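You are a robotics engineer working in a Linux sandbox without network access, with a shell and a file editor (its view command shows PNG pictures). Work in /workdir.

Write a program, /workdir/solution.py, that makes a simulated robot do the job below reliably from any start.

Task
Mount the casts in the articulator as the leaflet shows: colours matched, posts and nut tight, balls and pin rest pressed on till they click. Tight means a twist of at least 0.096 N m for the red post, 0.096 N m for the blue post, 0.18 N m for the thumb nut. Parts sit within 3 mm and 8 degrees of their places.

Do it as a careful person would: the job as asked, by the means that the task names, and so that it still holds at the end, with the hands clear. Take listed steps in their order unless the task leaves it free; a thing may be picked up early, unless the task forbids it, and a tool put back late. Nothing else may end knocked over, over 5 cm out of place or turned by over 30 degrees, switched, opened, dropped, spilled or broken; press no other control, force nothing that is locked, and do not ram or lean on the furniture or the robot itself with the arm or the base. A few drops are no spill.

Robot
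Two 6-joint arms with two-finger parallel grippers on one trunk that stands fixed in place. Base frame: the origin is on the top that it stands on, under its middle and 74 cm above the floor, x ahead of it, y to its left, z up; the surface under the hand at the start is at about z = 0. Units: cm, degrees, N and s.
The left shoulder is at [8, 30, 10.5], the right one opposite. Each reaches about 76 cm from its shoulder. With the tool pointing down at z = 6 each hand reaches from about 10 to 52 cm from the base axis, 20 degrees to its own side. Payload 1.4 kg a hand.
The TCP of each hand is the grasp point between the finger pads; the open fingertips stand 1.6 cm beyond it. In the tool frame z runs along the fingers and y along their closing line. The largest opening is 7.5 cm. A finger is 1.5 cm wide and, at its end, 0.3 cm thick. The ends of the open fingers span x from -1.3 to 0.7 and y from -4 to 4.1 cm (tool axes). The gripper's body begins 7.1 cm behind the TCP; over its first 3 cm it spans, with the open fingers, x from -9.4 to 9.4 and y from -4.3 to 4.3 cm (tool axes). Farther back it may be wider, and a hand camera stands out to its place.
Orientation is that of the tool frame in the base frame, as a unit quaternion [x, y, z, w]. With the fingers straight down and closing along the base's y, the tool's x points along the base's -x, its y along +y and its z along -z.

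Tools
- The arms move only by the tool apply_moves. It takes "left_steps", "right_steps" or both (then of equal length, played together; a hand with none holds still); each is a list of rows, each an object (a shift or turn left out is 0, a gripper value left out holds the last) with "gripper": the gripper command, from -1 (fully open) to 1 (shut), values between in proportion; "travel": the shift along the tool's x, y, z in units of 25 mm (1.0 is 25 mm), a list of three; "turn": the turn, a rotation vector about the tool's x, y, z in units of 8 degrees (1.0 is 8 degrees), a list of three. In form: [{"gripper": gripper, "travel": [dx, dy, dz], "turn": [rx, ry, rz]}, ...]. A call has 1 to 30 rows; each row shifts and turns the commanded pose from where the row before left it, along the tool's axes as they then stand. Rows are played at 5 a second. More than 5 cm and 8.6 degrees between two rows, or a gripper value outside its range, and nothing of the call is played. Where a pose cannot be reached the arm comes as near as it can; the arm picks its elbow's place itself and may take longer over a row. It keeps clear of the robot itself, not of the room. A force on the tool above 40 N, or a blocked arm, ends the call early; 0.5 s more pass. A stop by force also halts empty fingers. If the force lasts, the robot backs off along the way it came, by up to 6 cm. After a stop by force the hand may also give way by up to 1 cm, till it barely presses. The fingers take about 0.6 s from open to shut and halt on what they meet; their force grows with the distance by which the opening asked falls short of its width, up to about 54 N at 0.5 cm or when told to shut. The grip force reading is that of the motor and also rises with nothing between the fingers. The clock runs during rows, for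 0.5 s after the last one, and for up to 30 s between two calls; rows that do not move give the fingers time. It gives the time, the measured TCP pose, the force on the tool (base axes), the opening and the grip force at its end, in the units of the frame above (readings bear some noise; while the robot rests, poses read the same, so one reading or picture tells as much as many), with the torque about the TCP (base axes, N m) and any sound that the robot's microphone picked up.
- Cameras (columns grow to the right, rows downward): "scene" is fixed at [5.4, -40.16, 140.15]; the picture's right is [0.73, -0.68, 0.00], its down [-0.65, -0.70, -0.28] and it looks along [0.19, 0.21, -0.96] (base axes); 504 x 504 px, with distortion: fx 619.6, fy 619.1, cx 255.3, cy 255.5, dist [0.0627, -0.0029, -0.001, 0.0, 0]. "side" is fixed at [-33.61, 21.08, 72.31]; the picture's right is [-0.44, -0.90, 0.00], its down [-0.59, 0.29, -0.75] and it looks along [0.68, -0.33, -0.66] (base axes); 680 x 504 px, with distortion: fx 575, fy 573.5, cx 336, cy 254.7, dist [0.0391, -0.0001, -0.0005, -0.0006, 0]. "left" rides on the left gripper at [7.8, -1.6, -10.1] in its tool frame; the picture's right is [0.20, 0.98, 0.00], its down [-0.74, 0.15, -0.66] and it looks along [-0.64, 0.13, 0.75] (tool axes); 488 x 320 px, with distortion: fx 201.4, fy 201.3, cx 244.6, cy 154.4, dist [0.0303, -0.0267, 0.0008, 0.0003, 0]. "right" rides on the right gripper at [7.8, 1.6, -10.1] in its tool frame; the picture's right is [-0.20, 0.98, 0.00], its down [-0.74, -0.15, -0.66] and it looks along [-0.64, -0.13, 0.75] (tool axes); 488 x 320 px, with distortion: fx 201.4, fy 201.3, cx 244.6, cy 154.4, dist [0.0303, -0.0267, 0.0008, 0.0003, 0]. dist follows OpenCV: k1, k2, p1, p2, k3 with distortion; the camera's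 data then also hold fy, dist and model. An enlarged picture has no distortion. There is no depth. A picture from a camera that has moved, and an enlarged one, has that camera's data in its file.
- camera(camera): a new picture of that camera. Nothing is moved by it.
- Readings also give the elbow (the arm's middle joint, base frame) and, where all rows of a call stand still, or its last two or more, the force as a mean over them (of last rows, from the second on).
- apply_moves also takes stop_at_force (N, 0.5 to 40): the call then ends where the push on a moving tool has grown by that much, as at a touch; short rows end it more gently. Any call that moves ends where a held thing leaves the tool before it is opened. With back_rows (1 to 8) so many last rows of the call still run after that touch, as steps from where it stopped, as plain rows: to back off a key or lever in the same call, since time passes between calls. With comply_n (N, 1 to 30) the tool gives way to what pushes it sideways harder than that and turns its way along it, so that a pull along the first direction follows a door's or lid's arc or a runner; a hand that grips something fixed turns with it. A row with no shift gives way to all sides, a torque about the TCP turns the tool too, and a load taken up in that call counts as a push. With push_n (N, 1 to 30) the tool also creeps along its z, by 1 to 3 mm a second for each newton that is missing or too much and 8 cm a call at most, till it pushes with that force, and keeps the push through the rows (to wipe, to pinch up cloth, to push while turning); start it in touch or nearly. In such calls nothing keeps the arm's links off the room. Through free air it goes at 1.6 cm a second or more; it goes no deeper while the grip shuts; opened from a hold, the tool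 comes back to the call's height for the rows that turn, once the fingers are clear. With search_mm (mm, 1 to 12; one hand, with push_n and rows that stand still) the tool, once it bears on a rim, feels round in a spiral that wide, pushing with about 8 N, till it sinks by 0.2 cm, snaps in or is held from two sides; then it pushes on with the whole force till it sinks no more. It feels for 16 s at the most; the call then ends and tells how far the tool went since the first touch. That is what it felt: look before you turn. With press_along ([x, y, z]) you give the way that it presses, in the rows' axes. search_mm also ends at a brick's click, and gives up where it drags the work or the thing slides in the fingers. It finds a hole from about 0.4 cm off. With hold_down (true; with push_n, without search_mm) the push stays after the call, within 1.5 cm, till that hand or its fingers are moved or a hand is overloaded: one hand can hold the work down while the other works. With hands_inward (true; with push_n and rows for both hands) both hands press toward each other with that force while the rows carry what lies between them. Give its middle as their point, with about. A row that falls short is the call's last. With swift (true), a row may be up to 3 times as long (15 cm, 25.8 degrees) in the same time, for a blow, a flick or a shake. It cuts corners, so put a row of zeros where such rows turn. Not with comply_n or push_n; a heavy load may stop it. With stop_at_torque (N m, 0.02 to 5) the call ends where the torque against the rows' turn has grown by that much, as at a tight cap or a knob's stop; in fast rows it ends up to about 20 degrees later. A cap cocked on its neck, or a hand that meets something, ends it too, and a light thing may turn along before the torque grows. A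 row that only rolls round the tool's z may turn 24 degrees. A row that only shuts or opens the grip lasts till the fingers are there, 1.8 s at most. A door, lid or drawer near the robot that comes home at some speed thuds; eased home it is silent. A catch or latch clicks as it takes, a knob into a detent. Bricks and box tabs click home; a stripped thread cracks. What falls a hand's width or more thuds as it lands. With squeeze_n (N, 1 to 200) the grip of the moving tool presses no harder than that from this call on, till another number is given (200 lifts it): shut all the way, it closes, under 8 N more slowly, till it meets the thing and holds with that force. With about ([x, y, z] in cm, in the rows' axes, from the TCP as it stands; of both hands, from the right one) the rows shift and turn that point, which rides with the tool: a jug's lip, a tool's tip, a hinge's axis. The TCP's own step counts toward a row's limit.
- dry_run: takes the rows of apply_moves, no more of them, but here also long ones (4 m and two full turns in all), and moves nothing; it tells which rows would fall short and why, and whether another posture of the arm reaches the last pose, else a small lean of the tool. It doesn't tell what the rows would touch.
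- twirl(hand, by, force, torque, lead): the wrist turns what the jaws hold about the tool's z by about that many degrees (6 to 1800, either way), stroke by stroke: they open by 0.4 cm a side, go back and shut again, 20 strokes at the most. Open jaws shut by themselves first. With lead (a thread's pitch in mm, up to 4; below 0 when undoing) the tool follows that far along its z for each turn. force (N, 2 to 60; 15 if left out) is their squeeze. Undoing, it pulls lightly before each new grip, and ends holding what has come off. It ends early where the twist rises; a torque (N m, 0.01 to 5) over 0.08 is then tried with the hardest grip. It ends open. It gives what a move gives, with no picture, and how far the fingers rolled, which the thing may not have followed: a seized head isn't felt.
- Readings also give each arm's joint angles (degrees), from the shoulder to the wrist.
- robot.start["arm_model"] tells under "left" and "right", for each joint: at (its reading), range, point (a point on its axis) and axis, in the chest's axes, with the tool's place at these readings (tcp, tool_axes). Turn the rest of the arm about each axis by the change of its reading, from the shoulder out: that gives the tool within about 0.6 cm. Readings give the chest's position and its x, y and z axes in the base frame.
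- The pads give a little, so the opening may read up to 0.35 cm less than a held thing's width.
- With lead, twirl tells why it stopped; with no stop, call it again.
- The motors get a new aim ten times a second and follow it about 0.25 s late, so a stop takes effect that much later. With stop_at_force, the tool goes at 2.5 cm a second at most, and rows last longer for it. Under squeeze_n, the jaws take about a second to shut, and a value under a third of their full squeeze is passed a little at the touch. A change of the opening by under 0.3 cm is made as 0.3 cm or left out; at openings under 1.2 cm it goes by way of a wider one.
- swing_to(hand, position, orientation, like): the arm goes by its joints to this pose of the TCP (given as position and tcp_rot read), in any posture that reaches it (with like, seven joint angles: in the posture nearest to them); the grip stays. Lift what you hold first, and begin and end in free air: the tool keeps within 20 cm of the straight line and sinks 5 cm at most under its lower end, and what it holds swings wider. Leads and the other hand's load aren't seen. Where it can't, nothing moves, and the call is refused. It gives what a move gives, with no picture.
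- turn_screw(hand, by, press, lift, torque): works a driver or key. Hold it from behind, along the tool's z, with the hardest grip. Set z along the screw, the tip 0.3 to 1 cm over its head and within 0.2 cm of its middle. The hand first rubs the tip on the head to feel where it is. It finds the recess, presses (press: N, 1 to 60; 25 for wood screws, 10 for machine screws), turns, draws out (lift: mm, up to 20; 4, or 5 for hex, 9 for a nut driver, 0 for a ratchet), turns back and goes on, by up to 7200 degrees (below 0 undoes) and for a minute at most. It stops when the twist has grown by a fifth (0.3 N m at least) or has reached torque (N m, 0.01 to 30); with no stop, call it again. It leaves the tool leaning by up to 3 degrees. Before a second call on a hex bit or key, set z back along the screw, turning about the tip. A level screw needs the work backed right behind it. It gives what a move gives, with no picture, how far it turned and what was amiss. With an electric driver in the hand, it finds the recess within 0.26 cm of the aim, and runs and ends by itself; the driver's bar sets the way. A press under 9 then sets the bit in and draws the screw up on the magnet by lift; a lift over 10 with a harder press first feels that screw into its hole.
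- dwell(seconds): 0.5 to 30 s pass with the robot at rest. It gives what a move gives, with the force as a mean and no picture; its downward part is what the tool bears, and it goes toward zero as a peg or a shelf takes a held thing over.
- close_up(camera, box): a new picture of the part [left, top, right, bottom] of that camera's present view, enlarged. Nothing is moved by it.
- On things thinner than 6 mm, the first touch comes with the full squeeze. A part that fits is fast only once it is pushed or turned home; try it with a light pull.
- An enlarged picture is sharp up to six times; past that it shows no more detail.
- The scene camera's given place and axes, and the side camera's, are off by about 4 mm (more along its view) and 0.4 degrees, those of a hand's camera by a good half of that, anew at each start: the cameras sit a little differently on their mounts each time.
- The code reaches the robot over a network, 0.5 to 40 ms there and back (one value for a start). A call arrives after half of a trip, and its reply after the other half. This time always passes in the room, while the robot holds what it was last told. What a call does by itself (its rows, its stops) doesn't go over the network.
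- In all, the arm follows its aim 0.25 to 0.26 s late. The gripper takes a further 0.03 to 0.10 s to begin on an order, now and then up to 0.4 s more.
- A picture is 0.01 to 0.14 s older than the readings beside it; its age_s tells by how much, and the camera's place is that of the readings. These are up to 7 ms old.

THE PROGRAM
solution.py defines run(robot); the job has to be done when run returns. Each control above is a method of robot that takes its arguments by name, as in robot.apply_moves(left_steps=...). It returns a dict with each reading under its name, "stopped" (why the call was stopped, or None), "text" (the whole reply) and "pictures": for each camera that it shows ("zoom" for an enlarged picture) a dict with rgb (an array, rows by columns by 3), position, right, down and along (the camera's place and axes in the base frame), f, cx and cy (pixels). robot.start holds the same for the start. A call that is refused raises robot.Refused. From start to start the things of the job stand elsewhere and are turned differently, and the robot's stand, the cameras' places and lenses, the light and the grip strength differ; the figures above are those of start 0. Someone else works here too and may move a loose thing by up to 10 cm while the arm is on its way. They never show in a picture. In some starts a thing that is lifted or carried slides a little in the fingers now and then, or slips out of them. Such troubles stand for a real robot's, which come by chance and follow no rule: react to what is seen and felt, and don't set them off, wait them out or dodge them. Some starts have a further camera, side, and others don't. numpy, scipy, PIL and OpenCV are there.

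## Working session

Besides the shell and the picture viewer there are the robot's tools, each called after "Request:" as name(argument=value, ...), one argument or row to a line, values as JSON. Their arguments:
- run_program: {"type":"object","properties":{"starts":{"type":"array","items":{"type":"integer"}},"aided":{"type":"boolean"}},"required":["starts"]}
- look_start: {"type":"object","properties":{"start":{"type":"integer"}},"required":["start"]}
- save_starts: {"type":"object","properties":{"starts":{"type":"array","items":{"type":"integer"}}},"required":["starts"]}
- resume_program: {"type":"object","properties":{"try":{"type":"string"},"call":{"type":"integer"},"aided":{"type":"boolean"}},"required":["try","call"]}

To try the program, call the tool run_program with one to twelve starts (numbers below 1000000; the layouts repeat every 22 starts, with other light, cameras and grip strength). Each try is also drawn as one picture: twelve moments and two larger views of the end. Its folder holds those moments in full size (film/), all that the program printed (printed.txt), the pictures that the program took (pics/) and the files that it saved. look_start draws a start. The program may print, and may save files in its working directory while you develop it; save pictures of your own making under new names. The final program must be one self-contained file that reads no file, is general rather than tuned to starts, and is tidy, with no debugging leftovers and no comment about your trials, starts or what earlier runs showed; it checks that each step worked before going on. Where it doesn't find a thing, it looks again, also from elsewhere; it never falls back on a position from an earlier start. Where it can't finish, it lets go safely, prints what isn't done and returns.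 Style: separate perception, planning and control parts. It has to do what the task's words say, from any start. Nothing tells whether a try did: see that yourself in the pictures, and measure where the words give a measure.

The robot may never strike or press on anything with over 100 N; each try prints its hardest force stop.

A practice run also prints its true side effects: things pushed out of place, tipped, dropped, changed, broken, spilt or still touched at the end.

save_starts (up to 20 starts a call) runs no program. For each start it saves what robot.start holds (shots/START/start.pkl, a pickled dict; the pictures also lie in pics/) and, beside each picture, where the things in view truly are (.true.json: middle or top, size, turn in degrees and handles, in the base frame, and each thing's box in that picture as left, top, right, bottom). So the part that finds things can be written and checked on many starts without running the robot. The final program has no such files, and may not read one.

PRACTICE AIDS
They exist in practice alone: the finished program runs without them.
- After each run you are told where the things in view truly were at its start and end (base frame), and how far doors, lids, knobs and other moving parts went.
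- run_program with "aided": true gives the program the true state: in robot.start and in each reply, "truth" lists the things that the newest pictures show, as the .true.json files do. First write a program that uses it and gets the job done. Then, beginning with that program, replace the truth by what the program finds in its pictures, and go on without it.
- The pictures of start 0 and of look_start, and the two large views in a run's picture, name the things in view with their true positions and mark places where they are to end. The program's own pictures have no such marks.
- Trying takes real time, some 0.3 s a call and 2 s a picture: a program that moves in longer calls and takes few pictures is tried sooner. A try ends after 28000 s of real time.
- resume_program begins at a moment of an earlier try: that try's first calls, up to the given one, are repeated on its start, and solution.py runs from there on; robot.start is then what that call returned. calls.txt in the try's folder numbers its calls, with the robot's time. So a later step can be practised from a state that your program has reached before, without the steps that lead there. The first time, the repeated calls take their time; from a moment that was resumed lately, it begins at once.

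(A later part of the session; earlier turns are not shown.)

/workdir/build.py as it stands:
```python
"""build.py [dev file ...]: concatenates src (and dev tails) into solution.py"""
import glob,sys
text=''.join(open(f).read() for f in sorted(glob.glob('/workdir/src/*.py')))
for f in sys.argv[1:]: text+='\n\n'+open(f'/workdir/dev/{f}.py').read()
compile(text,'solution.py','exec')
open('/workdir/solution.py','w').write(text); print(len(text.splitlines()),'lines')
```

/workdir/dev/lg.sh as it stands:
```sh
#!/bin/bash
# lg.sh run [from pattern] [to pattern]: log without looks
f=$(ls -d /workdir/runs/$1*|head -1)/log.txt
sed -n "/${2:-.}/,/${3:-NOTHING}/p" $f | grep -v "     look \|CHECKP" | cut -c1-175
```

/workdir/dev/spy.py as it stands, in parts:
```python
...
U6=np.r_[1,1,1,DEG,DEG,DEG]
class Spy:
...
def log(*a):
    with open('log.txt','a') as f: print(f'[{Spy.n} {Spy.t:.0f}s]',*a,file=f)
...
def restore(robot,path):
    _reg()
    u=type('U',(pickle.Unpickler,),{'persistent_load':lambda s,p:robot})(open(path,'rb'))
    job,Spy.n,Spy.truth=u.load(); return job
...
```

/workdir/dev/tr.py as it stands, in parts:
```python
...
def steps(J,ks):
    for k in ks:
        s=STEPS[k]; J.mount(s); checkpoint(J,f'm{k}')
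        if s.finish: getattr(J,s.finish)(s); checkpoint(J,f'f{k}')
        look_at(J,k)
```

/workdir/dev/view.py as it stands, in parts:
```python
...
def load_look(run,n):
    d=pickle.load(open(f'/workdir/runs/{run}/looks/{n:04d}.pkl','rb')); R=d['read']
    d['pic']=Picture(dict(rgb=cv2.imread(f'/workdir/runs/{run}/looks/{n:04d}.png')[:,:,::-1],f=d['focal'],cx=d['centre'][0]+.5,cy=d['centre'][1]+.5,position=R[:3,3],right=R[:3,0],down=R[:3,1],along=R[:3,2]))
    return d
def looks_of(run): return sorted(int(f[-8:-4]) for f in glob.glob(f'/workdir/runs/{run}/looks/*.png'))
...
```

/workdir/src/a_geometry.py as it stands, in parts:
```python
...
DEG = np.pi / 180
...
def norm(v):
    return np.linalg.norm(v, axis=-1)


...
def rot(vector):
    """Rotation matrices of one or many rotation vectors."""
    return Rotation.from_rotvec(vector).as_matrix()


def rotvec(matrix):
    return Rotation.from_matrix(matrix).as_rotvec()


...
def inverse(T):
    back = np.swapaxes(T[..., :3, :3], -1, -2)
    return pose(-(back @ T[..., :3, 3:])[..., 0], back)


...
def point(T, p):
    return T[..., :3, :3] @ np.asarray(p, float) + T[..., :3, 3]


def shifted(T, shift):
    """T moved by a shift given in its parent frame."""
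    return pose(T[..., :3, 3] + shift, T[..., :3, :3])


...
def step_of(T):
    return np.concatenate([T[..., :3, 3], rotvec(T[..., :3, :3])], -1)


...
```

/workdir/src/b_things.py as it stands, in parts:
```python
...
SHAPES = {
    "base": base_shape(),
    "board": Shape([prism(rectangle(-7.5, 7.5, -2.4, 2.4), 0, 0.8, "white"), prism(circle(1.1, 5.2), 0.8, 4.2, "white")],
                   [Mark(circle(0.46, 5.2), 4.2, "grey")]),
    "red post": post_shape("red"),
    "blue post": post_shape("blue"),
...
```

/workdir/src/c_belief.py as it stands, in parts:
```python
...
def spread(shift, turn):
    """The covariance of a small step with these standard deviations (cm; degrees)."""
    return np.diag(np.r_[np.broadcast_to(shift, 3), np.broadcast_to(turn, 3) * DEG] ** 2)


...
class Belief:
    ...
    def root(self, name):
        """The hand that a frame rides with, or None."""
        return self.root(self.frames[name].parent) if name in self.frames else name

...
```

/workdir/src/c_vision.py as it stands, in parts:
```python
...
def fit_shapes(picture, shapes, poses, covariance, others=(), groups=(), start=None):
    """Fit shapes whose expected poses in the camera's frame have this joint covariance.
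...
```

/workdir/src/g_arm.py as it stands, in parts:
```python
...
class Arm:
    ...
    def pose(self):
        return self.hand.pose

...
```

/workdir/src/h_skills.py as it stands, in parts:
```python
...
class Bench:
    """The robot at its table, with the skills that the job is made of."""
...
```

```bash
cd /workdir; cat > dev/a1.py <<'E'
from view import *
for run,ns in (('022_start16',(459,461,464,467,469,471,475,493,537,547)),('021_start16',(407,409,413,425,428,441,443,457))):
  for n in ns:
    if n not in looks_of(run): continue
    d=load_look(run,n); b,op=pickle.loads(d['state']); Spy.truth=d['truth']
    print(n,d['camera'],'hand',b.hands['right'].values[:3],b.hands['right'].values[3:9]/DEG,'wander',b.hands['right'].values[15:]/DEG,'mount',b.frames['right camera'].pose[:3,3])
    for k in ('base','upper cast','lower cast','wax bite'):
        T=b.pose(k); t=Spy.truth[k]
        print('    ',k,point(T,SHAPES[k].centre),rotvec(T[:3,:3]@rot(-t['yaw']*DEG*Z))/DEG,'| true',t['centre'],t['tilt'],t['foot_top_z'])
E
cd dev; python3 a1.py
```

```text
459 right hand [ 0.09 -0.24 -0.02] [-0.41  0.26 -0.29  0.49 -1.33  0.12] wander [-0.  0.  0.  0. -0. -0.] mount [ 7.73  1.46 -9.93]
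     base [19.53 -3.09  1.53] [-0.01  0.32 -0.19] | true [19.6, -3.1, 1.4] 0 [0.0, 2.7]
     upper cast [ 40.61 -10.49   2.12] [0.02 0.   0.37] | true [40.8, -10.6, 2.2] 0 [0.0, 4.3]
     lower cast [18.95 -3.22  4.46] [0.19 2.14 0.75] | true [19.0, -3.3, 4.4] 0 [2.5, 6.2]
     wax bite [18.51 -3.35  6.41] [ 0.14 -0.44  0.35] | true [18.6, -3.3, 6.3] 0 [5.8, 6.9]
461 right hand [ 0.09 -0.23 -0.03] [-0.4   0.24 -0.29  0.51 -1.33  0.13] wander [ 0.03  0.01  0.03  0.07 -0.07 -0.01] mount [ 7.73  1.46 -9.94]
     base [19.52 -3.09  1.53] [-0.01  0.31 -0.19] | true [19.6, -3.1, 1.4] 0 [0.0, 2.7]
     upper cast [ 40.63 -10.5    2.12] [ 0.01 -0.02  0.29] | true [40.8, -10.6, 2.2] 0 [0.0, 4.3]
     lower cast [18.95 -3.22  4.47] [0.18 2.13 0.75] | true [19.0, -3.3, 4.4] 0 [2.5, 6.2]
     wax bite [18.51 -3.36  6.41] [ 0.13 -0.44  0.35] | true [18.6, -3.3, 6.3] 0 [5.8, 6.9]
464 right hand [ 0.1  -0.24 -0.03] [-0.39  0.24 -0.29  0.51 -1.33  0.13] wander [ 0.02  0.    0.01  0.05 -0.04 -0.01] mount [ 7.73  1.46 -9.94]
     base [19.53 -3.1   1.53] [-0.02  0.31 -0.18] | true [19.6, -3.1, 1.4] 0 [0.0, 2.7]
     upper cast [ 40.64 -10.51   2.12] [ 0.01 -0.02  0.3 ] | true [40.8, -10.6, 2.2] 0 [0.0, 4.3]
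     lower cast [18.96 -3.23  4.47] [0.18 2.13 0.75] | true [19.0, -3.3, 4.4] 0 [2.5, 6.2]
     wax bite [18.51 -3.36  6.41] [ 0.13 -0.44  0.36] | true [18.6, -3.3, 6.3] 0 [5.8, 6.9]
467 right hand [ 0.1  -0.24 -0.02] [-0.4   0.24 -0.28  0.51 -1.33  0.12] wander [ 0.   -0.01  0.01  0.08 -0.01 -0.01] mount [ 7.73  1.46 -9.94]
     base [19.53 -3.1   1.53] [-0.02  0.31 -0.19] | true [19.6, -3.1, 1.4] 0 [0.0, 2.7]
     upper cast [ 40.52 -10.59   3.18] [-0.34  0.61  0.51] | true [40.7, -10.7, 3.2] 1 [1.0, 5.4]
     lower cast [18.96 -3.23  4.47] [0.18 2.13 0.75] | true [19.0, -3.3, 4.4] 0 [2.5, 6.2]
     wax bite [18.51 -3.36  6.41] [ 0.13 -0.44  0.36] | true [18.6, -3.3, 6.3] 0 [5.8, 6.9]
469 right hand [ 0.1  -0.24 -0.02] [-0.39  0.25 -0.27  0.5  -1.31  0.13] wander [ 0.    0.    0.01  0.01 -0.   -0.  ] mount [ 7.73  1.46 -9.94]
     base [19.53 -3.1   1.53] [-0.02  0.31 -0.18] | true [19.6, -3.1, 1.4] 0 [0.0, 2.7]
     upper cast [18.99 -3.07 11.74] [0.05 0.18 1.48] | true [19.0, -2.8, 11.5] 1 [9.3, 13.7]
     lower cast [18.96 -3.23  4.46] [0.18 2.13 0.75] | true [19.0, -3.3, 4.4] 0 [2.5, 6.2]
     wax bite [18.52 -3.37  6.41] [ 0.12 -0.46  0.36] | true [18.6, -3.3, 6.3] 0 [5.8, 6.9]
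471 right hand [ 0.09 -0.25 -0.02] [-0.39  0.25 -0.27  0.48 -1.29  0.14] wander [0.02 0.   0.02 0.03 0.02 0.13] mount [ 7.73  1.46 -9.93]
     base [19.53 -3.1   1.53] [-0.02  0.3  -0.19] | true [19.6, -3.1, 1.4] 0 [0.0, 2.7]
     upper cast [18.91 -3.04  9.88] [0.28 0.34 1.93] | true [18.9, -2.8, 9.6] 1 [7.4, 11.9]
     lower cast [18.96 -3.22  4.5 ] [0.25 2.12 0.81] | true [19.0, -3.3, 4.4] 0 [2.5, 6.2]
     wax bite [18.6  -3.38  6.3 ] [ 0.22 -0.79  0.5 ] | true [18.6, -3.3, 6.3] 0 [5.8, 6.9]
475 right hand [ 0.1  -0.25 -0.02] [-0.38  0.25 -0.27  0.47 -1.29  0.14] wander [ 0.02 -0.02  0.01  0.08  0.11  0.12] mount [ 7.73  1.46 -9.94]
     base [19.53 -3.1   1.53] [-0.02  0.3  -0.19] | true [19.6, -3.1, 1.4] 0 [0.0, 2.7]
     upper cast [18.98 -3.03  9.66] [0.23 0.15 1.08] | true [19.0, -2.7, 9.4] 1 [7.1, 11.7]
     lower cast [18.96 -3.22  4.51] [0.85 2.24 0.85] | true [19.0, -3.3, 4.4] 0 [2.5, 6.2]
     wax bite [18.6  -3.38  6.3 ] [ 0.08 -0.82  0.36] | true [18.6, -3.3, 6.3] 0 [5.8, 6.9]
493 right hand [ 0.1  -0.25 -0.02] [-0.37  0.25 -0.26  0.45 -1.29  0.17] wander [ 0.02 -0.01  0.02  0.1   0.1   0.16] mount [ 7.72  1.46 -9.94]
     base [19.54 -3.1   1.53] [-0.02  0.29 -0.2 ] | true [19.6, -3.1, 1.4] 0 [0.0, 2.7]
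     upper cast [18.98 -3.17  9.57] [0.06 0.27 0.7 ] | true [19.0, -2.9, 9.3] 1 [7.1, 11.6]
     lower cast [18.95 -3.21  4.52] [1.34 2.32 0.87] | true [19.0, -3.3, 4.4] 0 [2.5, 6.2]
     wax bite [18.61 -3.39  6.28] [-0.17 -0.86  0.07] | true [18.6, -3.3, 6.3] 0 [5.8, 6.9]
537 right hand [ 0.09 -0.26 -0.01] [-0.37  0.28 -0.27  0.42 -1.29  0.18] wander [ 0.02 -0.06  0.01  0.04  0.02  0.05] mount [ 7.72  1.47 -9.95]
     base [19.54 -3.09  1.53] [-0.04  0.29 -0.22] | true [19.6, -3.1, 1.4] 0 [0.0, 2.7]
     upper cast [18.85 -3.41  8.89] [0.14 0.06 1.97] | true [18.9, -3.1, 8.7] 2 [6.4, 10.9]
     lower cast [18.96 -3.2   4.55] [1.66 2.41 0.76] | true [19.0, -3.2, 4.4] 0 [2.5, 6.2]
     wax bite [18.61 -3.38  6.28] [-0.19 -0.84  0.03] | true [18.5, -3.2, 6.3] 1 [5.8, 6.9]
547 right hand [ 0.09 -0.26 -0.  ] [-0.37  0.28 -0.27  0.41 -1.29  0.18] wander [-0.02 -0.09 -0.01  0.12  0.17  0.08] mount [ 7.73  1.47 -9.95]
     base [19.54 -3.09  1.53] [-0.04  0.29 -0.22] | true [19.6, -3.1, 1.4] 0 [0.0, 2.7]
     upper cast [18.88 -3.46  8.86] [-0.17 -0.02  1.58] | true [18.9, -3.1, 8.6] 1 [6.4, 10.9]
     lower cast [18.96 -3.2   4.55] [1.67 2.42 0.76] | true [19.0, -3.2, 4.4] 0 [2.5, 6.2]
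     wax bite [18.61 -3.38  6.28] [-0.19 -0.84  1.04] | true [18.6, -3.2, 6.3] 1 [5.7, 6.9]
407 right hand [ 0.06 -0.24 -0.  ] [-0.46  0.27 -0.29  0.48 -1.34  0.11] wander [ 0.01  0.   -0.01 -0.03 -0.01 -0.01] mount [ 7.74  1.46 -9.93]
     base [19.51 -3.1   1.53] [-0.01  0.33 -0.22] | true [19.6, -3.1, 1.4] 0 [0.0, 2.7]
     upper cast [ 40.59 -10.5    2.12] [0.02 0.   0.35] | true [40.8, -10.6, 2.2] 0 [0.0, 4.3]
     lower cast [19.05 -3.13  7.46] [-0.    0.24 -0.09] | true [19.2, -3.2, 7.1] 0 [5.2, 8.9]
     wax bite [ 29.7  -41.5    0.48] [0. 0. 0.] | true [29.7, -41.5, 0.5] 0 [0.0, 1.1]
409 right hand [ 0.06 -0.24 -0.  ] [-0.46  0.27 -0.29  0.48 -1.34  0.11] wander [ 0.    0.   -0.01 -0.03 -0.01 -0.01] mount [ 7.74  1.46 -9.93]
     base [19.51 -3.1   1.53] [-0.01  0.33 -0.22] | true [19.6, -3.1, 1.4] 0 [0.0, 2.7]
     upper cast [ 40.59 -10.5    2.12] [0.02 0.   0.35] | true [40.8, -10.6, 2.2] 0 [0.0, 4.3]
     lower cast [18.96 -3.2   5.47] [-0.34  0.41 -0.05] | true [19.1, -3.2, 5.1] 0 [3.2, 7.0]
     wax bite [ 29.7  -41.5    0.48] [0. 0. 0.] | true [29.7, -41.5, 0.5] 0 [0.0, 1.1]
413 scene hand [ 0.06 -0.24 -0.  ] [-0.46  0.27 -0.29  0.48 -1.34  0.11] wander [ 0.    0.   -0.01 -0.02 -0.01 -0.01] mount [ 7.74  1.46 -9.93]
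     base [19.51 -3.1   1.53] [-0.01  0.33 -0.22] | true [19.6, -3.1, 1.4] 0 [0.0, 2.7]
     upper cast [ 40.59 -10.5    2.12] [0.02 0.   0.35] | true [40.8, -10.6, 2.2] 0 [0.0, 4.3]
     lower cast [18.85 -3.28  5.24] [ 0.31  0.16 -0.08] | true [19.0, -3.3, 4.8] 0 [3.0, 6.7]
     wax bite [ 29.7  -41.5    0.48] [0. 0. 0.] | true [29.7, -41.5, 0.5] 0 [0.0, 1.1]
425 right hand [ 0.06 -0.24 -0.01] [-0.46  0.27 -0.3   0.48 -1.33  0.11] wander [ 0.01  0.   -0.02 -0.07 -0.01 -0.02] mount [ 7.74  1.46 -9.93]
     base [19.51 -3.1   1.53] [-0.01  0.33 -0.23] | true [19.6, -3.1, 1.4] 0 [0.0, 2.7]
     upper cast [ 40.59 -10.51   2.12] [0.02 0.   0.35] | true [40.8, -10.6, 2.2] 0 [0.0, 4.3]
     lower cast [18.81 -3.19  4.66] [0.07 0.48 0.68] | true [19.0, -3.3, 4.3] 0 [2.5, 6.2]
     wax bite [ 29.7  -41.5    0.48] [0. 0. 0.] | true [29.7, -41.5, 0.5] 0 [0.0, 1.1]
428 right hand [ 0.06 -0.24 -0.01] [-0.46  0.27 -0.3   0.48 -1.33  0.11] wander [ 0.01  0.   -0.01 -0.04 -0.   -0.02] mount [ 7.74  1.46 -9.93]
     base [19.51 -3.1   1.53] [-0.01  0.33 -0.23] | true [19.6, -3.1, 1.4] 0 [0.0, 2.7]
     upper cast [ 40.59 -10.51   2.12] [0.02 0.   0.35] | true [40.8, -10.6, 2.2] 0 [0.0, 4.3]
     lower cast [18.8  -3.21  4.41] [0.13 0.45 0.59] | true [19.0, -3.3, 4.4] 0 [2.5, 6.2]
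     wax bite [ 29.7  -41.5    0.48] [0. 0. 0.] | true [29.7, -41.5, 0.5] 0 [0.0, 1.1]
441 right hand [ 0.09 -0.24 -0.02] [-0.41  0.26 -0.29  0.49 -1.32  0.12] wander [-0.  0.  0. -0.  0. -0.] mount [ 7.74  1.46 -9.93]
     base [19.53 -3.09  1.52] [-0.01  0.32 -0.19] | true [19.6, -3.1, 1.4] 0 [0.0, 2.7]
     upper cast [ 40.61 -10.48   2.12] [0.02 0.   0.38] | true [40.8, -10.6, 2.2] 0 [0.0, 4.3]
     lower cast [18.8  -3.23  4.39] [0.03 0.46 0.61] | true [19.0, -3.3, 4.4] 0 [2.5, 6.2]
     wax bite [18.59 -2.89  9.32] [-0.02  0.54  0.58] | true [18.7, -2.9, 9.1] 2 [8.5, 9.8]
443 right hand [ 0.09 -0.24 -0.02] [-0.41  0.26 -0.29  0.49 -1.32  0.13] wander [-0.  0.  0. -0.  0. -0.] mount [ 7.74  1.46 -9.93]
     base [19.53 -3.09  1.53] [-0.01  0.32 -0.19] | true [19.6, -3.1, 1.4] 0 [0.0, 2.7]
     upper cast [ 40.61 -10.48   2.12] [0.02 0.   0.38] | true [40.8, -10.6, 2.2] 0 [0.0, 4.3]
     lower cast [18.8  -3.23  4.39] [0.03 0.46 0.61] | true [19.0, -3.3, 4.4] 0 [2.5, 6.2]
     wax bite [18.6  -3.05  7.36] [-0.17  0.4   0.68] | true [18.7, -3.0, 7.3] 1 [6.6, 7.9]
457 right hand [ 0.09 -0.24 -0.02] [-0.41  0.26 -0.3   0.49 -1.33  0.12] wander [-0.01  0.01  0.01  0.02  0.    0.  ] mount [ 7.73  1.46 -9.93]
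     base [19.53 -3.09  1.53] [-0.01  0.32 -0.19] | true [19.6, -3.1, 1.4] 0 [0.0, 2.7]
     upper cast [ 40.61 -10.49   2.12] [0.02 0.   0.37] | true [40.8, -10.6, 2.2] 0 [0.0, 4.3]
     lower cast [18.95 -3.22  4.47] [0.19 2.14 0.75] | true [19.0, -3.3, 4.4] 0 [2.5, 6.2]
     wax bite [18.54 -3.32  6.37] [-0.22 -0.18  0.61] | true [18.6, -3.3, 6.3] 0 [5.8, 6.9]
```

```bash
cd /workdir; cat > dev/a1.py <<'E'
from view import *
def cam_check(run,n,names,cov=(.4,1.5)):
    d=load_look(run,n); b,op=pickle.loads(d['state']); Spy.truth=d['truth']; pic=d['pic']
    A=d['after']; C=b.pose(d['camera']+' camera')
    for k in names:
        others=d['hands']+[(SHAPES[m],T) for m,T in A.items() if m!=k]
        f=fit_shapes(pic,[SHAPES[k]],[A[k]],spread(*cov),others)[0]
        f=fit_shapes(pic,[SHAPES[k]],[f.pose],spread(*cov),others)[0]
        s=step_of(inverse(A[k])@f.pose)/U6
        sd=np.sqrt(np.linalg.inv(f.information+np.linalg.inv(spread(*cov))).diagonal())/U6
        print(n,k,'m%.2f l%.0f'%(f.match,f.length),'step',s,'sd',sd,'eye',inverse(f.pose)[:3,3])
if __name__=='__main__':
  for n in (459,461,464,467): cam_check('022_start16',n,['upper cast'])
  for n in (469,471,475,493): cam_check('022_start16',n,['upper cast','base','wax bite','beam','pin rest'])
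E
cd dev; python3 a1.py; python3 view.py 022_start16 459,493 2 raw; python3 - <<'E'
import cv2,numpy as np
a=[cv2.resize(cv2.imread(f'/workdir/runs/022_start16/looks/{n:04d}.png'),None,fx=3.2,fy=3.2,interpolation=cv2.INTER_CUBIC) for n in (459,493)]
cv2.imwrite('/workdir/pics/m1.png',np.hstack([a[0][100:1000,400:1200],a[1][0:900,50:1150]]))
E
```

```text
459 upper cast m0.66 l59 step [ 0.03  0.01 -0.02 -0.09  0.94  0.18] sd [0.04 0.02 0.06 0.36 0.23 0.25] eye [-10.15   1.32  16.9 ]
461 upper cast m0.52 l58 step [ 0.06  0.    0.02 -0.09  0.68  0.01] sd [0.04 0.03 0.05 0.36 0.23 0.29] eye [-10.08   1.26  13.53]
464 upper cast m0.53 l58 step [0.03 0.05 0.05 0.2  0.5  0.62] sd [0.04 0.03 0.04 0.34 0.23 0.31] eye [-9.98  1.51 11.94]
467 upper cast m0.75 l52 step [ 0.19 -0.08 -0.17 -0.65 -0.02 -0.95] sd [0.04 0.02 0.04 0.35 0.23 0.32] eye [-10.18   1.46  12.16]
469 upper cast m0.70 l52 step [ 0.16 -0.07 -0.12 -0.77 -0.46 -0.63] sd [0.04 0.03 0.04 0.36 0.22 0.35] eye [-10.07   1.53  12.12]
469 base m0.80 l34 step [ 0.01 -0.03  0.03  0.58 -0.12  0.34] sd [0.03 0.03 0.05 0.61 0.72 0.4 ] eye [-9.76  2.07 21.51]
469 wax bite m0.75 l21 step [-0.15  0.    0.36  0.68 -0.55 -0.28] sd [0.06 0.02 0.12 0.89 1.01 0.54] eye [-9.44  1.01 15.51]
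469 beam m0.90 l18 step [ 0.   -0.01 -0.07 -1.25 -0.2  -0.21] sd [0.4  0.08 0.26 0.8  1.12 0.4 ] eye [ 9.84  3.94 13.24]
469 pin rest m0.95 l13 step [ 0.08 -0.06 -0.04 -0.26 -0.34  0.01] sd [0.13 0.12 0.26 1.19 1.14 1.49] eye [-9.7   8.56 20.19]
471 upper cast m0.64 l52 step [ 0.11 -0.05 -0.07 -0.54 -0.44 -0.57] sd [0.04 0.03 0.04 0.36 0.22 0.35] eye [-10.03   1.57  12.06]
471 base m0.75 l30 step [-0.01 -0.01  0.02  0.46 -0.08  0.27] sd [0.02 0.03 0.04 0.56 0.68 0.4 ] eye [-9.83  1.93 19.6 ]
471 wax bite m0.66 l22 step [-0.23  0.05  0.45  1.75 -0.19 -0.1 ] sd [0.07 0.02 0.13 0.76 0.94 0.53] eye [-9.56  1.18 13.39]
471 beam m0.91 l12 step [ 0.   -0.04 -0.08 -1.21  0.19 -0.26] sd [0.4  0.09 0.26 0.81 1.38 0.46] eye [ 9.83  4.05 11.39]
471 pin rest m0.93 l13 step [ 0.06 -0.04 -0.02 -0.4  -0.5  -0.  ] sd [0.13 0.12 0.24 1.08 1.01 1.49] eye [-9.72  8.46 18.29]
475 upper cast m0.58 l52 step [ 0.07 -0.04 -0.04 -0.43 -0.36 -0.53] sd [0.04 0.03 0.04 0.4  0.23 0.37] eye [-10.     1.58  12.  ]
475 base m0.77 l29 step [-0.07 -0.02  0.04  0.75 -1.79  0.48] sd [0.02 0.03 0.04 0.57 0.62 0.4 ] eye [-9.16  2.04 19.61]
475 wax bite m0.61 l22 step [-0.31  0.04  0.28  1.51  3.17  0.11] sd [0.08 0.02 0.14 0.73 0.99 0.56] eye [-10.24   1.1   12.74]
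475 beam m0.92 l11 step [ 0.   -0.03 -0.05 -1.28  0.16 -0.25] sd [0.4  0.1  0.26 0.81 1.4  0.47] eye [ 9.81  4.06 11.13]
475 pin rest m0.93 l13 step [ 0.05 -0.05 -0.03 -0.61 -0.39 -0.02] sd [0.13 0.12 0.24 1.06 1.   1.49] eye [-9.73  8.35 18.08]
493 upper cast m0.56 l52 step [ 0.06 -0.03 -0.03 -0.35 -0.34 -0.49] sd [0.04 0.03 0.04 0.4  0.24 0.38] eye [-10.     1.58  11.99]
493 base m0.75 l30 step [-0.06 -0.02  0.    0.6  -2.06  0.43] sd [0.02 0.03 0.04 0.59 0.58 0.41] eye [-9.21  1.99 19.64]
493 wax bite m0.56 l22 step [-0.33  0.04  0.29  1.1   3.44  0.28] sd [0.09 0.03 0.16 0.75 1.01 0.62] eye [-10.44   1.04  12.59]
493 beam m0.89 l11 step [ 0.01 -0.03 -0.05 -1.17  0.11 -0.26] sd [0.4  0.1  0.26 0.82 1.4  0.46] eye [ 9.95  4.05 11.07]
493 pin rest m0.92 l13 step [ 0.07 -0.05 -0.04 -0.53 -0.51 -0.01] sd [0.13 0.12 0.24 1.07 1.01 1.49] eye [-9.83  8.41 18.04]
```

View /workdir/pics/m1.png

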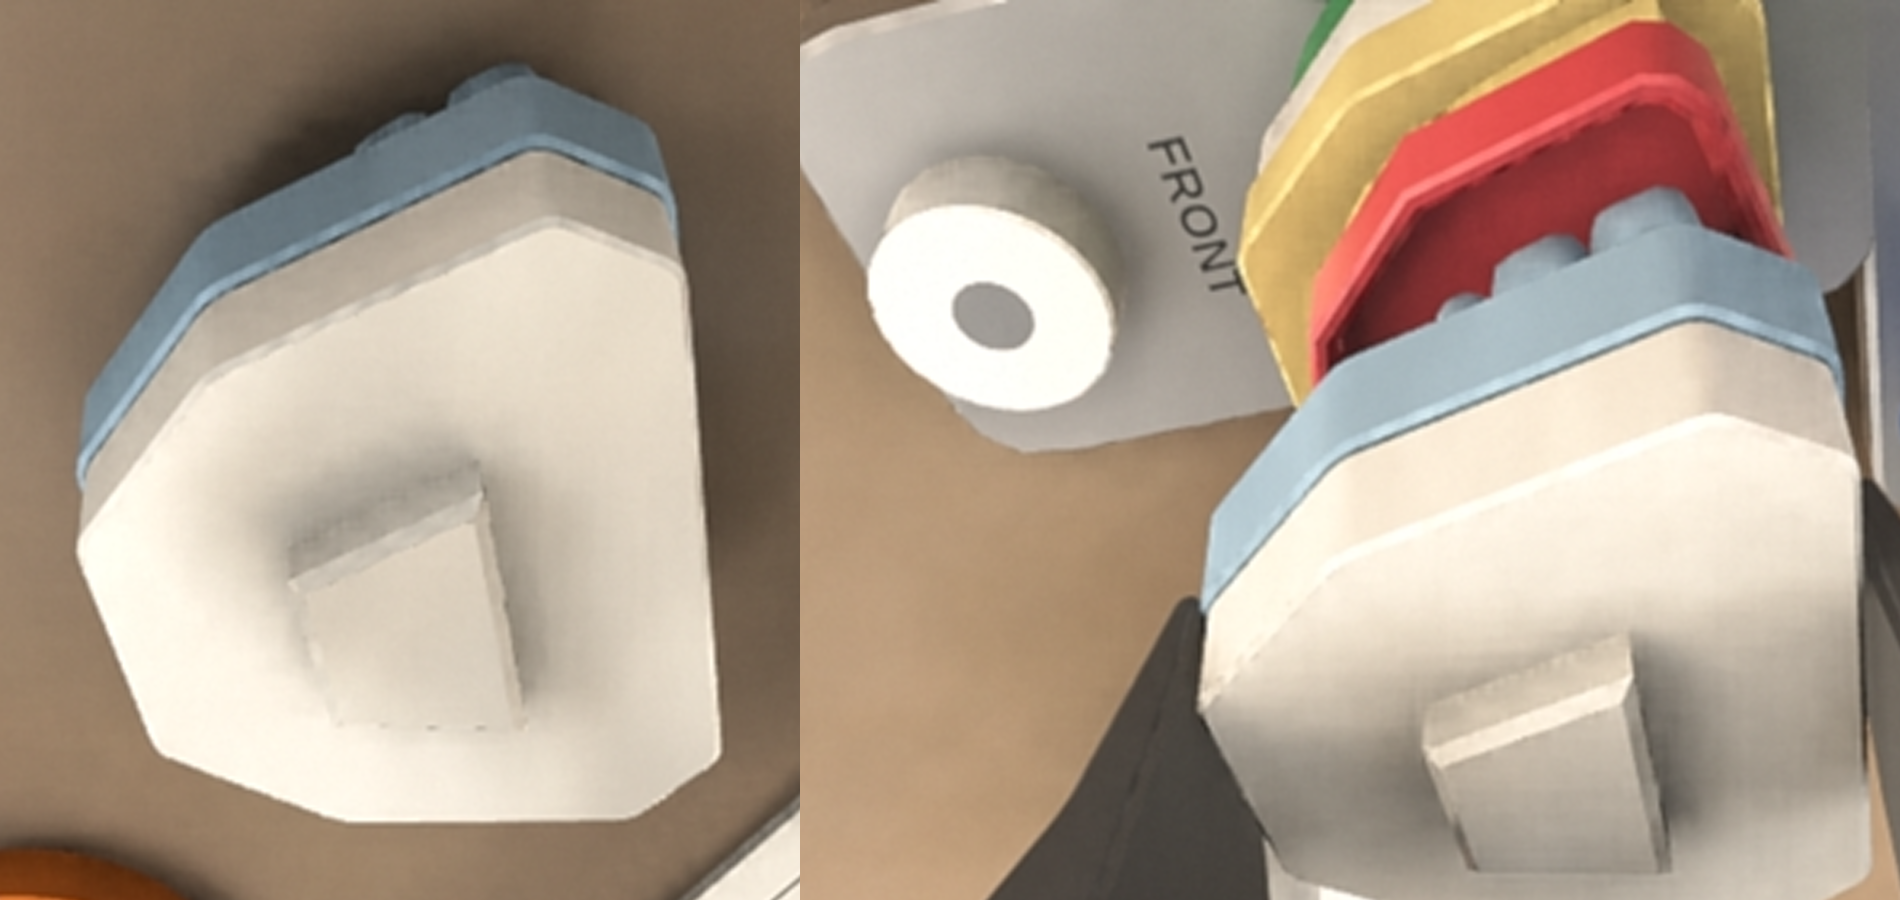

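```bash
cd /workdir
cat > dev/x2.py <<'E'
_watch=Bench.watch
def watch(J,arm,name,onto):
    r=_watch(J,arm,name,onto); b=J.belief
    if b.root(name)==arm.side:
        off=(np.array(Spy.truth[name]['centre'])-Spy.truth['base']['centre'])-(point(b.pose(name),SHAPES[name].centre)-point(b.pose('base'),(0,-.65,1.37)))
        if norm(off)>.1:
            b.frames[name].pose=inverse(arm.pose)@shifted(b.pose(name),off*.8); log('   cheat',off)
    return r
Bench.watch=watch
def run(robot):
    robot=Spy(robot); J=restore(robot,'/workdir/runs/021_start16/cp_m8.pkl'); b=J.belief
    steps(J,range(9,14))
E
python3 build.py spy tr x2
```

```text
1927 lines
```

Request:
resume_program(
  try="021_start16",
  call=457,
  aided=true,
)

```text
start 16: the program crashed; ended at 643 s after 75 calls; force stops 0; side effects: none; picture: runs/023_start16/film.png
truly, at the start (base frame, cm): articulator base middle [19.6, -3.1, 1.4], turned 102.0 degrees; cross beam middle [31.6, 15.5, 0.5], turned -85.0 degrees; green mounting plate middle [21.0, -18.6, 0.8], turned 132.0 degrees; lower cast middle [20.6, -29.6, 1.9], turned -117.0 degrees; wax bite middle [29.7, -41.5, 0.5], turned 132.0 degrees; upper cast middle [40.8, -10.6, 2.2], turned -45.0 degrees; orange mounting plate middle [41.9, -21.2, 1.5], turned 17.0 degrees; upper arm middle [44.2, 20.0, 0.8], turned -110.0 degrees; incisal pin middle [23.9, 11.1, 7.0], turned -99.0 degrees; red post middle [25.6, 21.3, 5.2], turned -99.0 degrees; red hinge ball middle [33.8, -31.8, 0.9], turned 81.0 degrees; blue post middle [24.8, 16.1, 5.2], turned -99.0 degrees; blue hinge ball middle [39.2, 6.5, 0.9], turned -116.0 degrees; pin rest middle [36.3, 42.5, 0.6], turned -133.0 degrees; thumb nut middle [40.2,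 -44.1, 0.8], turned -70.0 degrees; parts board middle [24.8, 16.1, 2.1], turned -99.0 degrees
truly, at the end (base frame, cm): articulator base middle [19.6, -3.1, 1.4], turned 102.0 degrees; cross beam middle [13.2, -4.4, 8.8], turned -78.0 degrees; green mounting plate middle [19.0, -3.2, 2.3], turned 102.0 degrees; lower cast middle [19.0, -3.3, 4.4], turned 101.0 degrees; wax bite middle [18.5, -3.3, 6.3], turned 102.0 degrees; upper cast middle [19.0, -3.2, 8.6], turned 101.0 degrees; orange mounting plate middle [18.9, -3.2, 11.7], turned 101.0 degrees; upper arm middle [41.2, 12.2, 0.8], turned -146.0 degrees; incisal pin middle [24.0, 10.8, 7.0], turned -99.0 degrees; red post middle [14.4, -9.8, 5.9], turned -40.0 degrees; red hinge ball middle [14.4, -9.8, 10.6], turned -78.0 degrees; blue post middle [12.1, 1.0, 5.9], turned 170.0 degrees; blue hinge ball middle [12.1, 1.0, 10.6], turned -31.0 degrees; pin rest middle [25.6, -1.8, 2.1], turned 151.0 degrees; thumb nut middle [40.2, -44.1, 0.8], turned -70.0 degrees; parts board middle [24.8, 16.1, 2.1], turned -99.0 degrees
Traceback (most recent call last):
  File "solution.py", line 1927, in run
    steps(J,range(9,14))
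    ~~~~~^^^^^^^^^^^^^^^
  File "solution.py", line 1911, in steps
    s=STEPS[k]; J.mount(s); checkpoint(J,f'm{k}')
                ~~~~~~~^^^
  File "solution.py", line 1879, in g
    try: r=f(self,*a,**k)
           ~^^^^^^^^^^^^^
  File "solution.py", line 1724, in mount
    self.carry_leg(step, leg, k == 0, k == len(legs) - 1)
    ~~~~~~~~~~~~~~^^^^^^^^^^^^^^^^^^^^^^^^^^^^^^^^^^^^^^^
  File "solution.py", line 1716, in carry_leg
    self.lower(arm, step, goal)
    ~~~~~~~~~~^^^^^^^^^^^^^^^^^
  File "solution.py", line 1879, in g
    try: r=f(self,*a,**k)
           ~^^^^^^^^^^^^^
  File "solution.py", line 1681, in lower
    self.go(arm, self.planner.eased(arm.side, self.tool_for(name, shifted(goal(), (step.entry + 2.5) * Z))))
    ~~~~~~~^^^^^^^^^^^^^^^^^^^^^^^^^^^^^^^^^^^^^^^^^^^^^^^^^^^^^^^^^^^^^^^^^^^^^^^^^^^^^^^^^^^^^^^^^^^^^^^^^
  File "solution.py", line 1578, in go
    arm.travel(self.planner.route(arm.side, joints, max(arm.opening, opening or 0)), opening)
    ~~~~~~~~~~^^^^^^^^^^^^^^^^^^^^^^^^^^^^^^^^^^^^^^^^^^^^^^^^^^^^^^^^^^^^^^^^^^^^^^^^^^^^^^^
  File "solution.py", line 1509, in travel
    raise Trouble(f"the {self.side} arm was stopped on its way: {self.reading['stopped']}")
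sol.Trouble: the left arm was stopped on its way: stopped in row 9 (left hand): the held thing left the tool; the commanded pose is now the measured one
```

```bash
cd /workdir; dev/lg.sh 023; grep "look" runs/023_start16/log.txt | tail -22; grep CHECKP runs/023_start16/log.txt; ls runs/023_start16/looks | tail -12
```

```text
[457 575s] mount upper cast
[457 575s]    plan [leg(right grip(tilt -10) [18.92 -3.22  6.43] c2.6)]
[457 575s] |take right upper cast grip(tilt -10) 1.50
[457 575s] ||reach_for right upper cast grip(tilt -10) 1.50
[464 581s]    grip miss [ 0.05 -0.08 -0.03  0.18  0.09  0.03] q [ 29.  29.  87.  61. 101.  73.]
[464 581s]   truth upper cast [40.8, -10.6, 2.2] yaw -45.0 tilt 0 [0.0, 4.3] belief [ 40.64 -10.52   2.12] yaw -44.7 tilt 0.0
[465 583s]    fingers 5.67 18.7 {'squeeze_n': 20.0}
[467 584s]    in hand [-0.14  0.04 -0.02 -0.2   0.25 -0.46]
[467 584s] |lower right upper cast .
[469 589s]    cheat [-0.09  0.26 -0.24]
[471 591s]    cheat [-0.03  0.12 -0.07]
[471 591s] ||line_up right upper cast [wax bite lower cast] . 1.00
[481 596s]    lined [-0.06  0.01  1.01  0.02  0.1  -0.23] q [ 65.   4. 102.  65.  85. -36.]
[481 596s]    = upper cast: true xy [-0.07 -0.02] z [7.4, 11.7] yaw -1 tilt 0 | belief [-0.04  0.01  1.01] yaw -0.2 tilt 0.1
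[482 598s]    glide: miss [-0.04  0.05  0.04] F [ 0.5 -0.6 -0.4] (6.7, 1)
[483 598s]    cheat [-0.07  0.09 -0.04]
[484 599s]    glide: miss [-0.04  0.03  0.26] F [-0.6  0.3  1.4] (6.4, 0)
[485 599s]    = upper cast: true xy [0.05 0.06] z [6.4, 10.8] yaw -1 tilt 0 | belief [0.03 0.01 0.04] yaw 0.1 tilt 0.2
[485 599s] |let_go right upper cast grip(tilt -10) . base
[486 600s]    fingers 6.85 0.0 {}
[488 601s]    = upper cast: true xy [0.05 0.06] z [6.4, 10.8] yaw -1 tilt 0 | belief [-0.   -0.02  0.07] yaw -0.3 tilt 0.3
[489 601s] mount orange plate
[489 601s]    plan [leg(right grip(tilt 0) [18.94 -3.22 10.13] c2.4)]
[489 601s] |take right orange plate grip(tilt 0) 1.50
[489 601s] ||reach_for right orange plate grip(tilt 0) 1.50
[498 610s]    grip miss [-0.02 -0.05 -0.07  0.1  -0.09 -0.07] q [15. 34. 84. 61. 91. -4.]
[498 610s]   truth orange plate [41.9, -21.2, 1.5] yaw 17.0 tilt 0 [0.0, 3.0] belief [ 41.89 -21.13   1.49] yaw 17.8 tilt 0.0
[499 612s]    fingers 5.49 19.2 {'squeeze_n': 20.0}
[501 612s]    in hand [ 0.19  0.03 -0.04  0.39  0.52  0.17]
[501 612s] |lower right orange plate .
[503 616s]    cheat [-0.05  0.1  -0.08]
[505 617s]    cheat [-0.1  -0.05 -0.04]
[505 617s] ||line_up right orange plate [upper cast] . 0.90
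[513 621s]    lined [ 0.   -0.03  0.88 -0.05 -0.1  -0.03] q [ 69.  14.  88.  78.  90. -34.]
[513 621s]    = orange plate: true xy [ 0.01 -0.14] z [11.0, 14.0] yaw -1 tilt 0 | belief [-0.   -0.04  0.88] yaw -0.0 tilt 0.1
[514 622s]    glide: miss [-0.08  0.04  0.05] F [1.5 0.6 0.9] (10.4, 1)
[516 623s]    glide: miss [0.01 0.09 0.24] F [1.2 0.2 2.5] (10.1, 0)
[517 623s]    cheat [-0.01  0.07  0.07]
[517 623s]    = orange plate: true xy [ 0.12 -0.06] z [10.1, 13.2] yaw -1 tilt 0 | belief [ 0.12 -0.01  0.05] yaw -0.0 tilt 0.1
[517 623s] |let_go right orange plate grip(tilt 0) . base
[518 624s]    fingers 6.91 0.0 {}
[520 626s]    = orange plate: true xy [0.05 0.06] z [10.1, 13.2] yaw -1 tilt 0 | belief [ 0.06 -0.   -0.  ] yaw -0.2 tilt 0.5
[521 626s] mount upper arm
[521 626s]    plan [leg(left grip(tilt -10) [41.  6.  0.] c2.8) leg(right grip(tilt -10) [18.94 -3.21 10.73] c3.8)]
[522 631s] |take left upper arm grip(tilt -10) 1.50
[522 631s] ||reach_for left upper arm grip(tilt -10) 1.50
[528 637s]    grip miss [-0.05  0.02 -0.07  0.02 -0.06  0.28] q [15. 38. 76. 58. 87. -6.]
[528 637s]   truth upper arm [44.2, 20.0, 0.8] yaw -110.0 tilt 0 [0.0, 1.6] belief [44.21 20.06  0.78] yaw -110.5 tilt 0.1
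[529 638s]    fingers 2.33 40.5 {'squeeze_n': 40}
[531 639s]    in hand [ 0.01  0.05 -0.05 -0.02 -0.06 -0.37]
[531 639s] |lower left upper arm .
[532 643s]     > apply_moves {'stopped': 'stopped in row 9 (left hand): the held thing left the tool; the commanded pose is now the measured one', 'stopped in row 9 (left hand
[532 643s] ||TROUBLE in lower the left arm was stopped on its way: stopped in row 9 (left hand): the held thing left the tool; the commanded pose is now the measured one
[532 643s] |TROUBLE in mount the left arm was stopped on its way: stopped in row 9 (left hand): the held thing left the tool; the commanded pose is now the measured one
[480 596s]     look r lower cast m0.46 l18 d0.06 | upper cast m0.32 l71 d0.02 | wax bite m0.45 l22 d0.05 | base m0.76 l28 d0.06
[481 596s]     look s base m0.79 l59 d0.00 | lower cast m0.00 l0 d0.00 | upper cast m0.00 l0 d0.00 | wax bite m0.00 l0 d0.00
[483 598s]     look r lower cast m0.41 l18 d0.07 | upper cast m0.62 l68 d0.09 | wax bite m0.45 l21 d0.07 | base m0.78 l24 d0.07
[485 599s]     look r lower cast m0.38 l20 d0.04 | upper cast m0.58 l67 d0.09 | wax bite m0.51 l20 d0.04 | base m0.75 l24 d0.05
[488 601s]     look r lower cast m0.35 l22 d0.05 | upper cast m0.69 l75 d0.13 | wax bite m0.49 l18 d0.04 | base m0.71 l46 d0.05
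[491 605s]     look r orange plate m0.78 l31 d0.24
[493 606s]     look r orange plate m0.77 l31 d0.13
[497 609s]     look r orange plate m0.77 l31 d0.07
[501 612s]     look r orange plate m0.81 l28 d0.13
[503 616s]     look r upper cast m0.67 l28 d0.08 | orange plate m0.68 l47 d0.05 | base m0.69 l30 d0.09
[505 617s]     look r upper cast m0.60 l36 d0.02 | orange plate m0.66 l45 d0.03 | base m0.70 l24 d0.02
[509 620s]     look r upper cast m0.59 l41 d0.02 | orange plate m0.24 l45 d0.00 | base m0.71 l25 d0.01
[510 620s]     look s base m0.75 l48 d0.00 | upper cast m0.00 l0 d0.00 | orange plate m0.00 l0 d0.00
[512 621s]     look r upper cast m0.51 l43 d0.07 | orange plate m0.23 l45 d0.00 | base m0.72 l21 d0.09
[513 621s]     look s base m0.76 l48 d0.00 | upper cast m0.00 l0 d0.00 | orange plate m0.00 l0 d0.00
[515 622s]     look r upper cast m0.50 l46 d0.06 | orange plate m0.75 l44 d0.11 | base m0.70 l20 d0.07
[517 623s]     look r upper cast m0.54 l47 d0.05 | orange plate m0.78 l35 d0.02 | base m0.56 l20 d0.05
[520 626s]     look r upper cast m0.62 l35 d0.08 | orange plate m0.85 l31 d0.25 | base m0.69 l25 d0.09
[524 635s]     look l upper arm m0.25 l51 d0.16
[526 636s]     look l upper arm m0.28 l42 d0.13
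[528 637s]     look l upper arm m0.27 l37 d0.09
[531 639s]     look l upper arm m0.40 l46 d0.34
[488 601s] CHECKPOINT m9 call 488
[520 626s] CHECKPOINT m10 call 520
0517.pkl
0517.png
0520.pkl
0520.png
0524.pkl
0524.png
0526.pkl
0526.png
0528.pkl
0528.png
0531.pkl
0531.png
```

```bash
cd /workdir; python3 dev/view.py 023_start16 524,526,528,531 2; tail -4 runs/023_start16/calls.txt; ls runs/023_start16/film
```

```text
529 637.9 s apply_moves
530 638.8 s apply_moves
531 638.8 s close_up
532 642.6 s apply_moves
00_575s.png
01_575s.png
02_606s.png
03_606s.png
04_606s.png
05_606s.png
06_639s.png
07_639s.png
08_639s.png
09_639s.png
10_643s.png
11_643s.png
```

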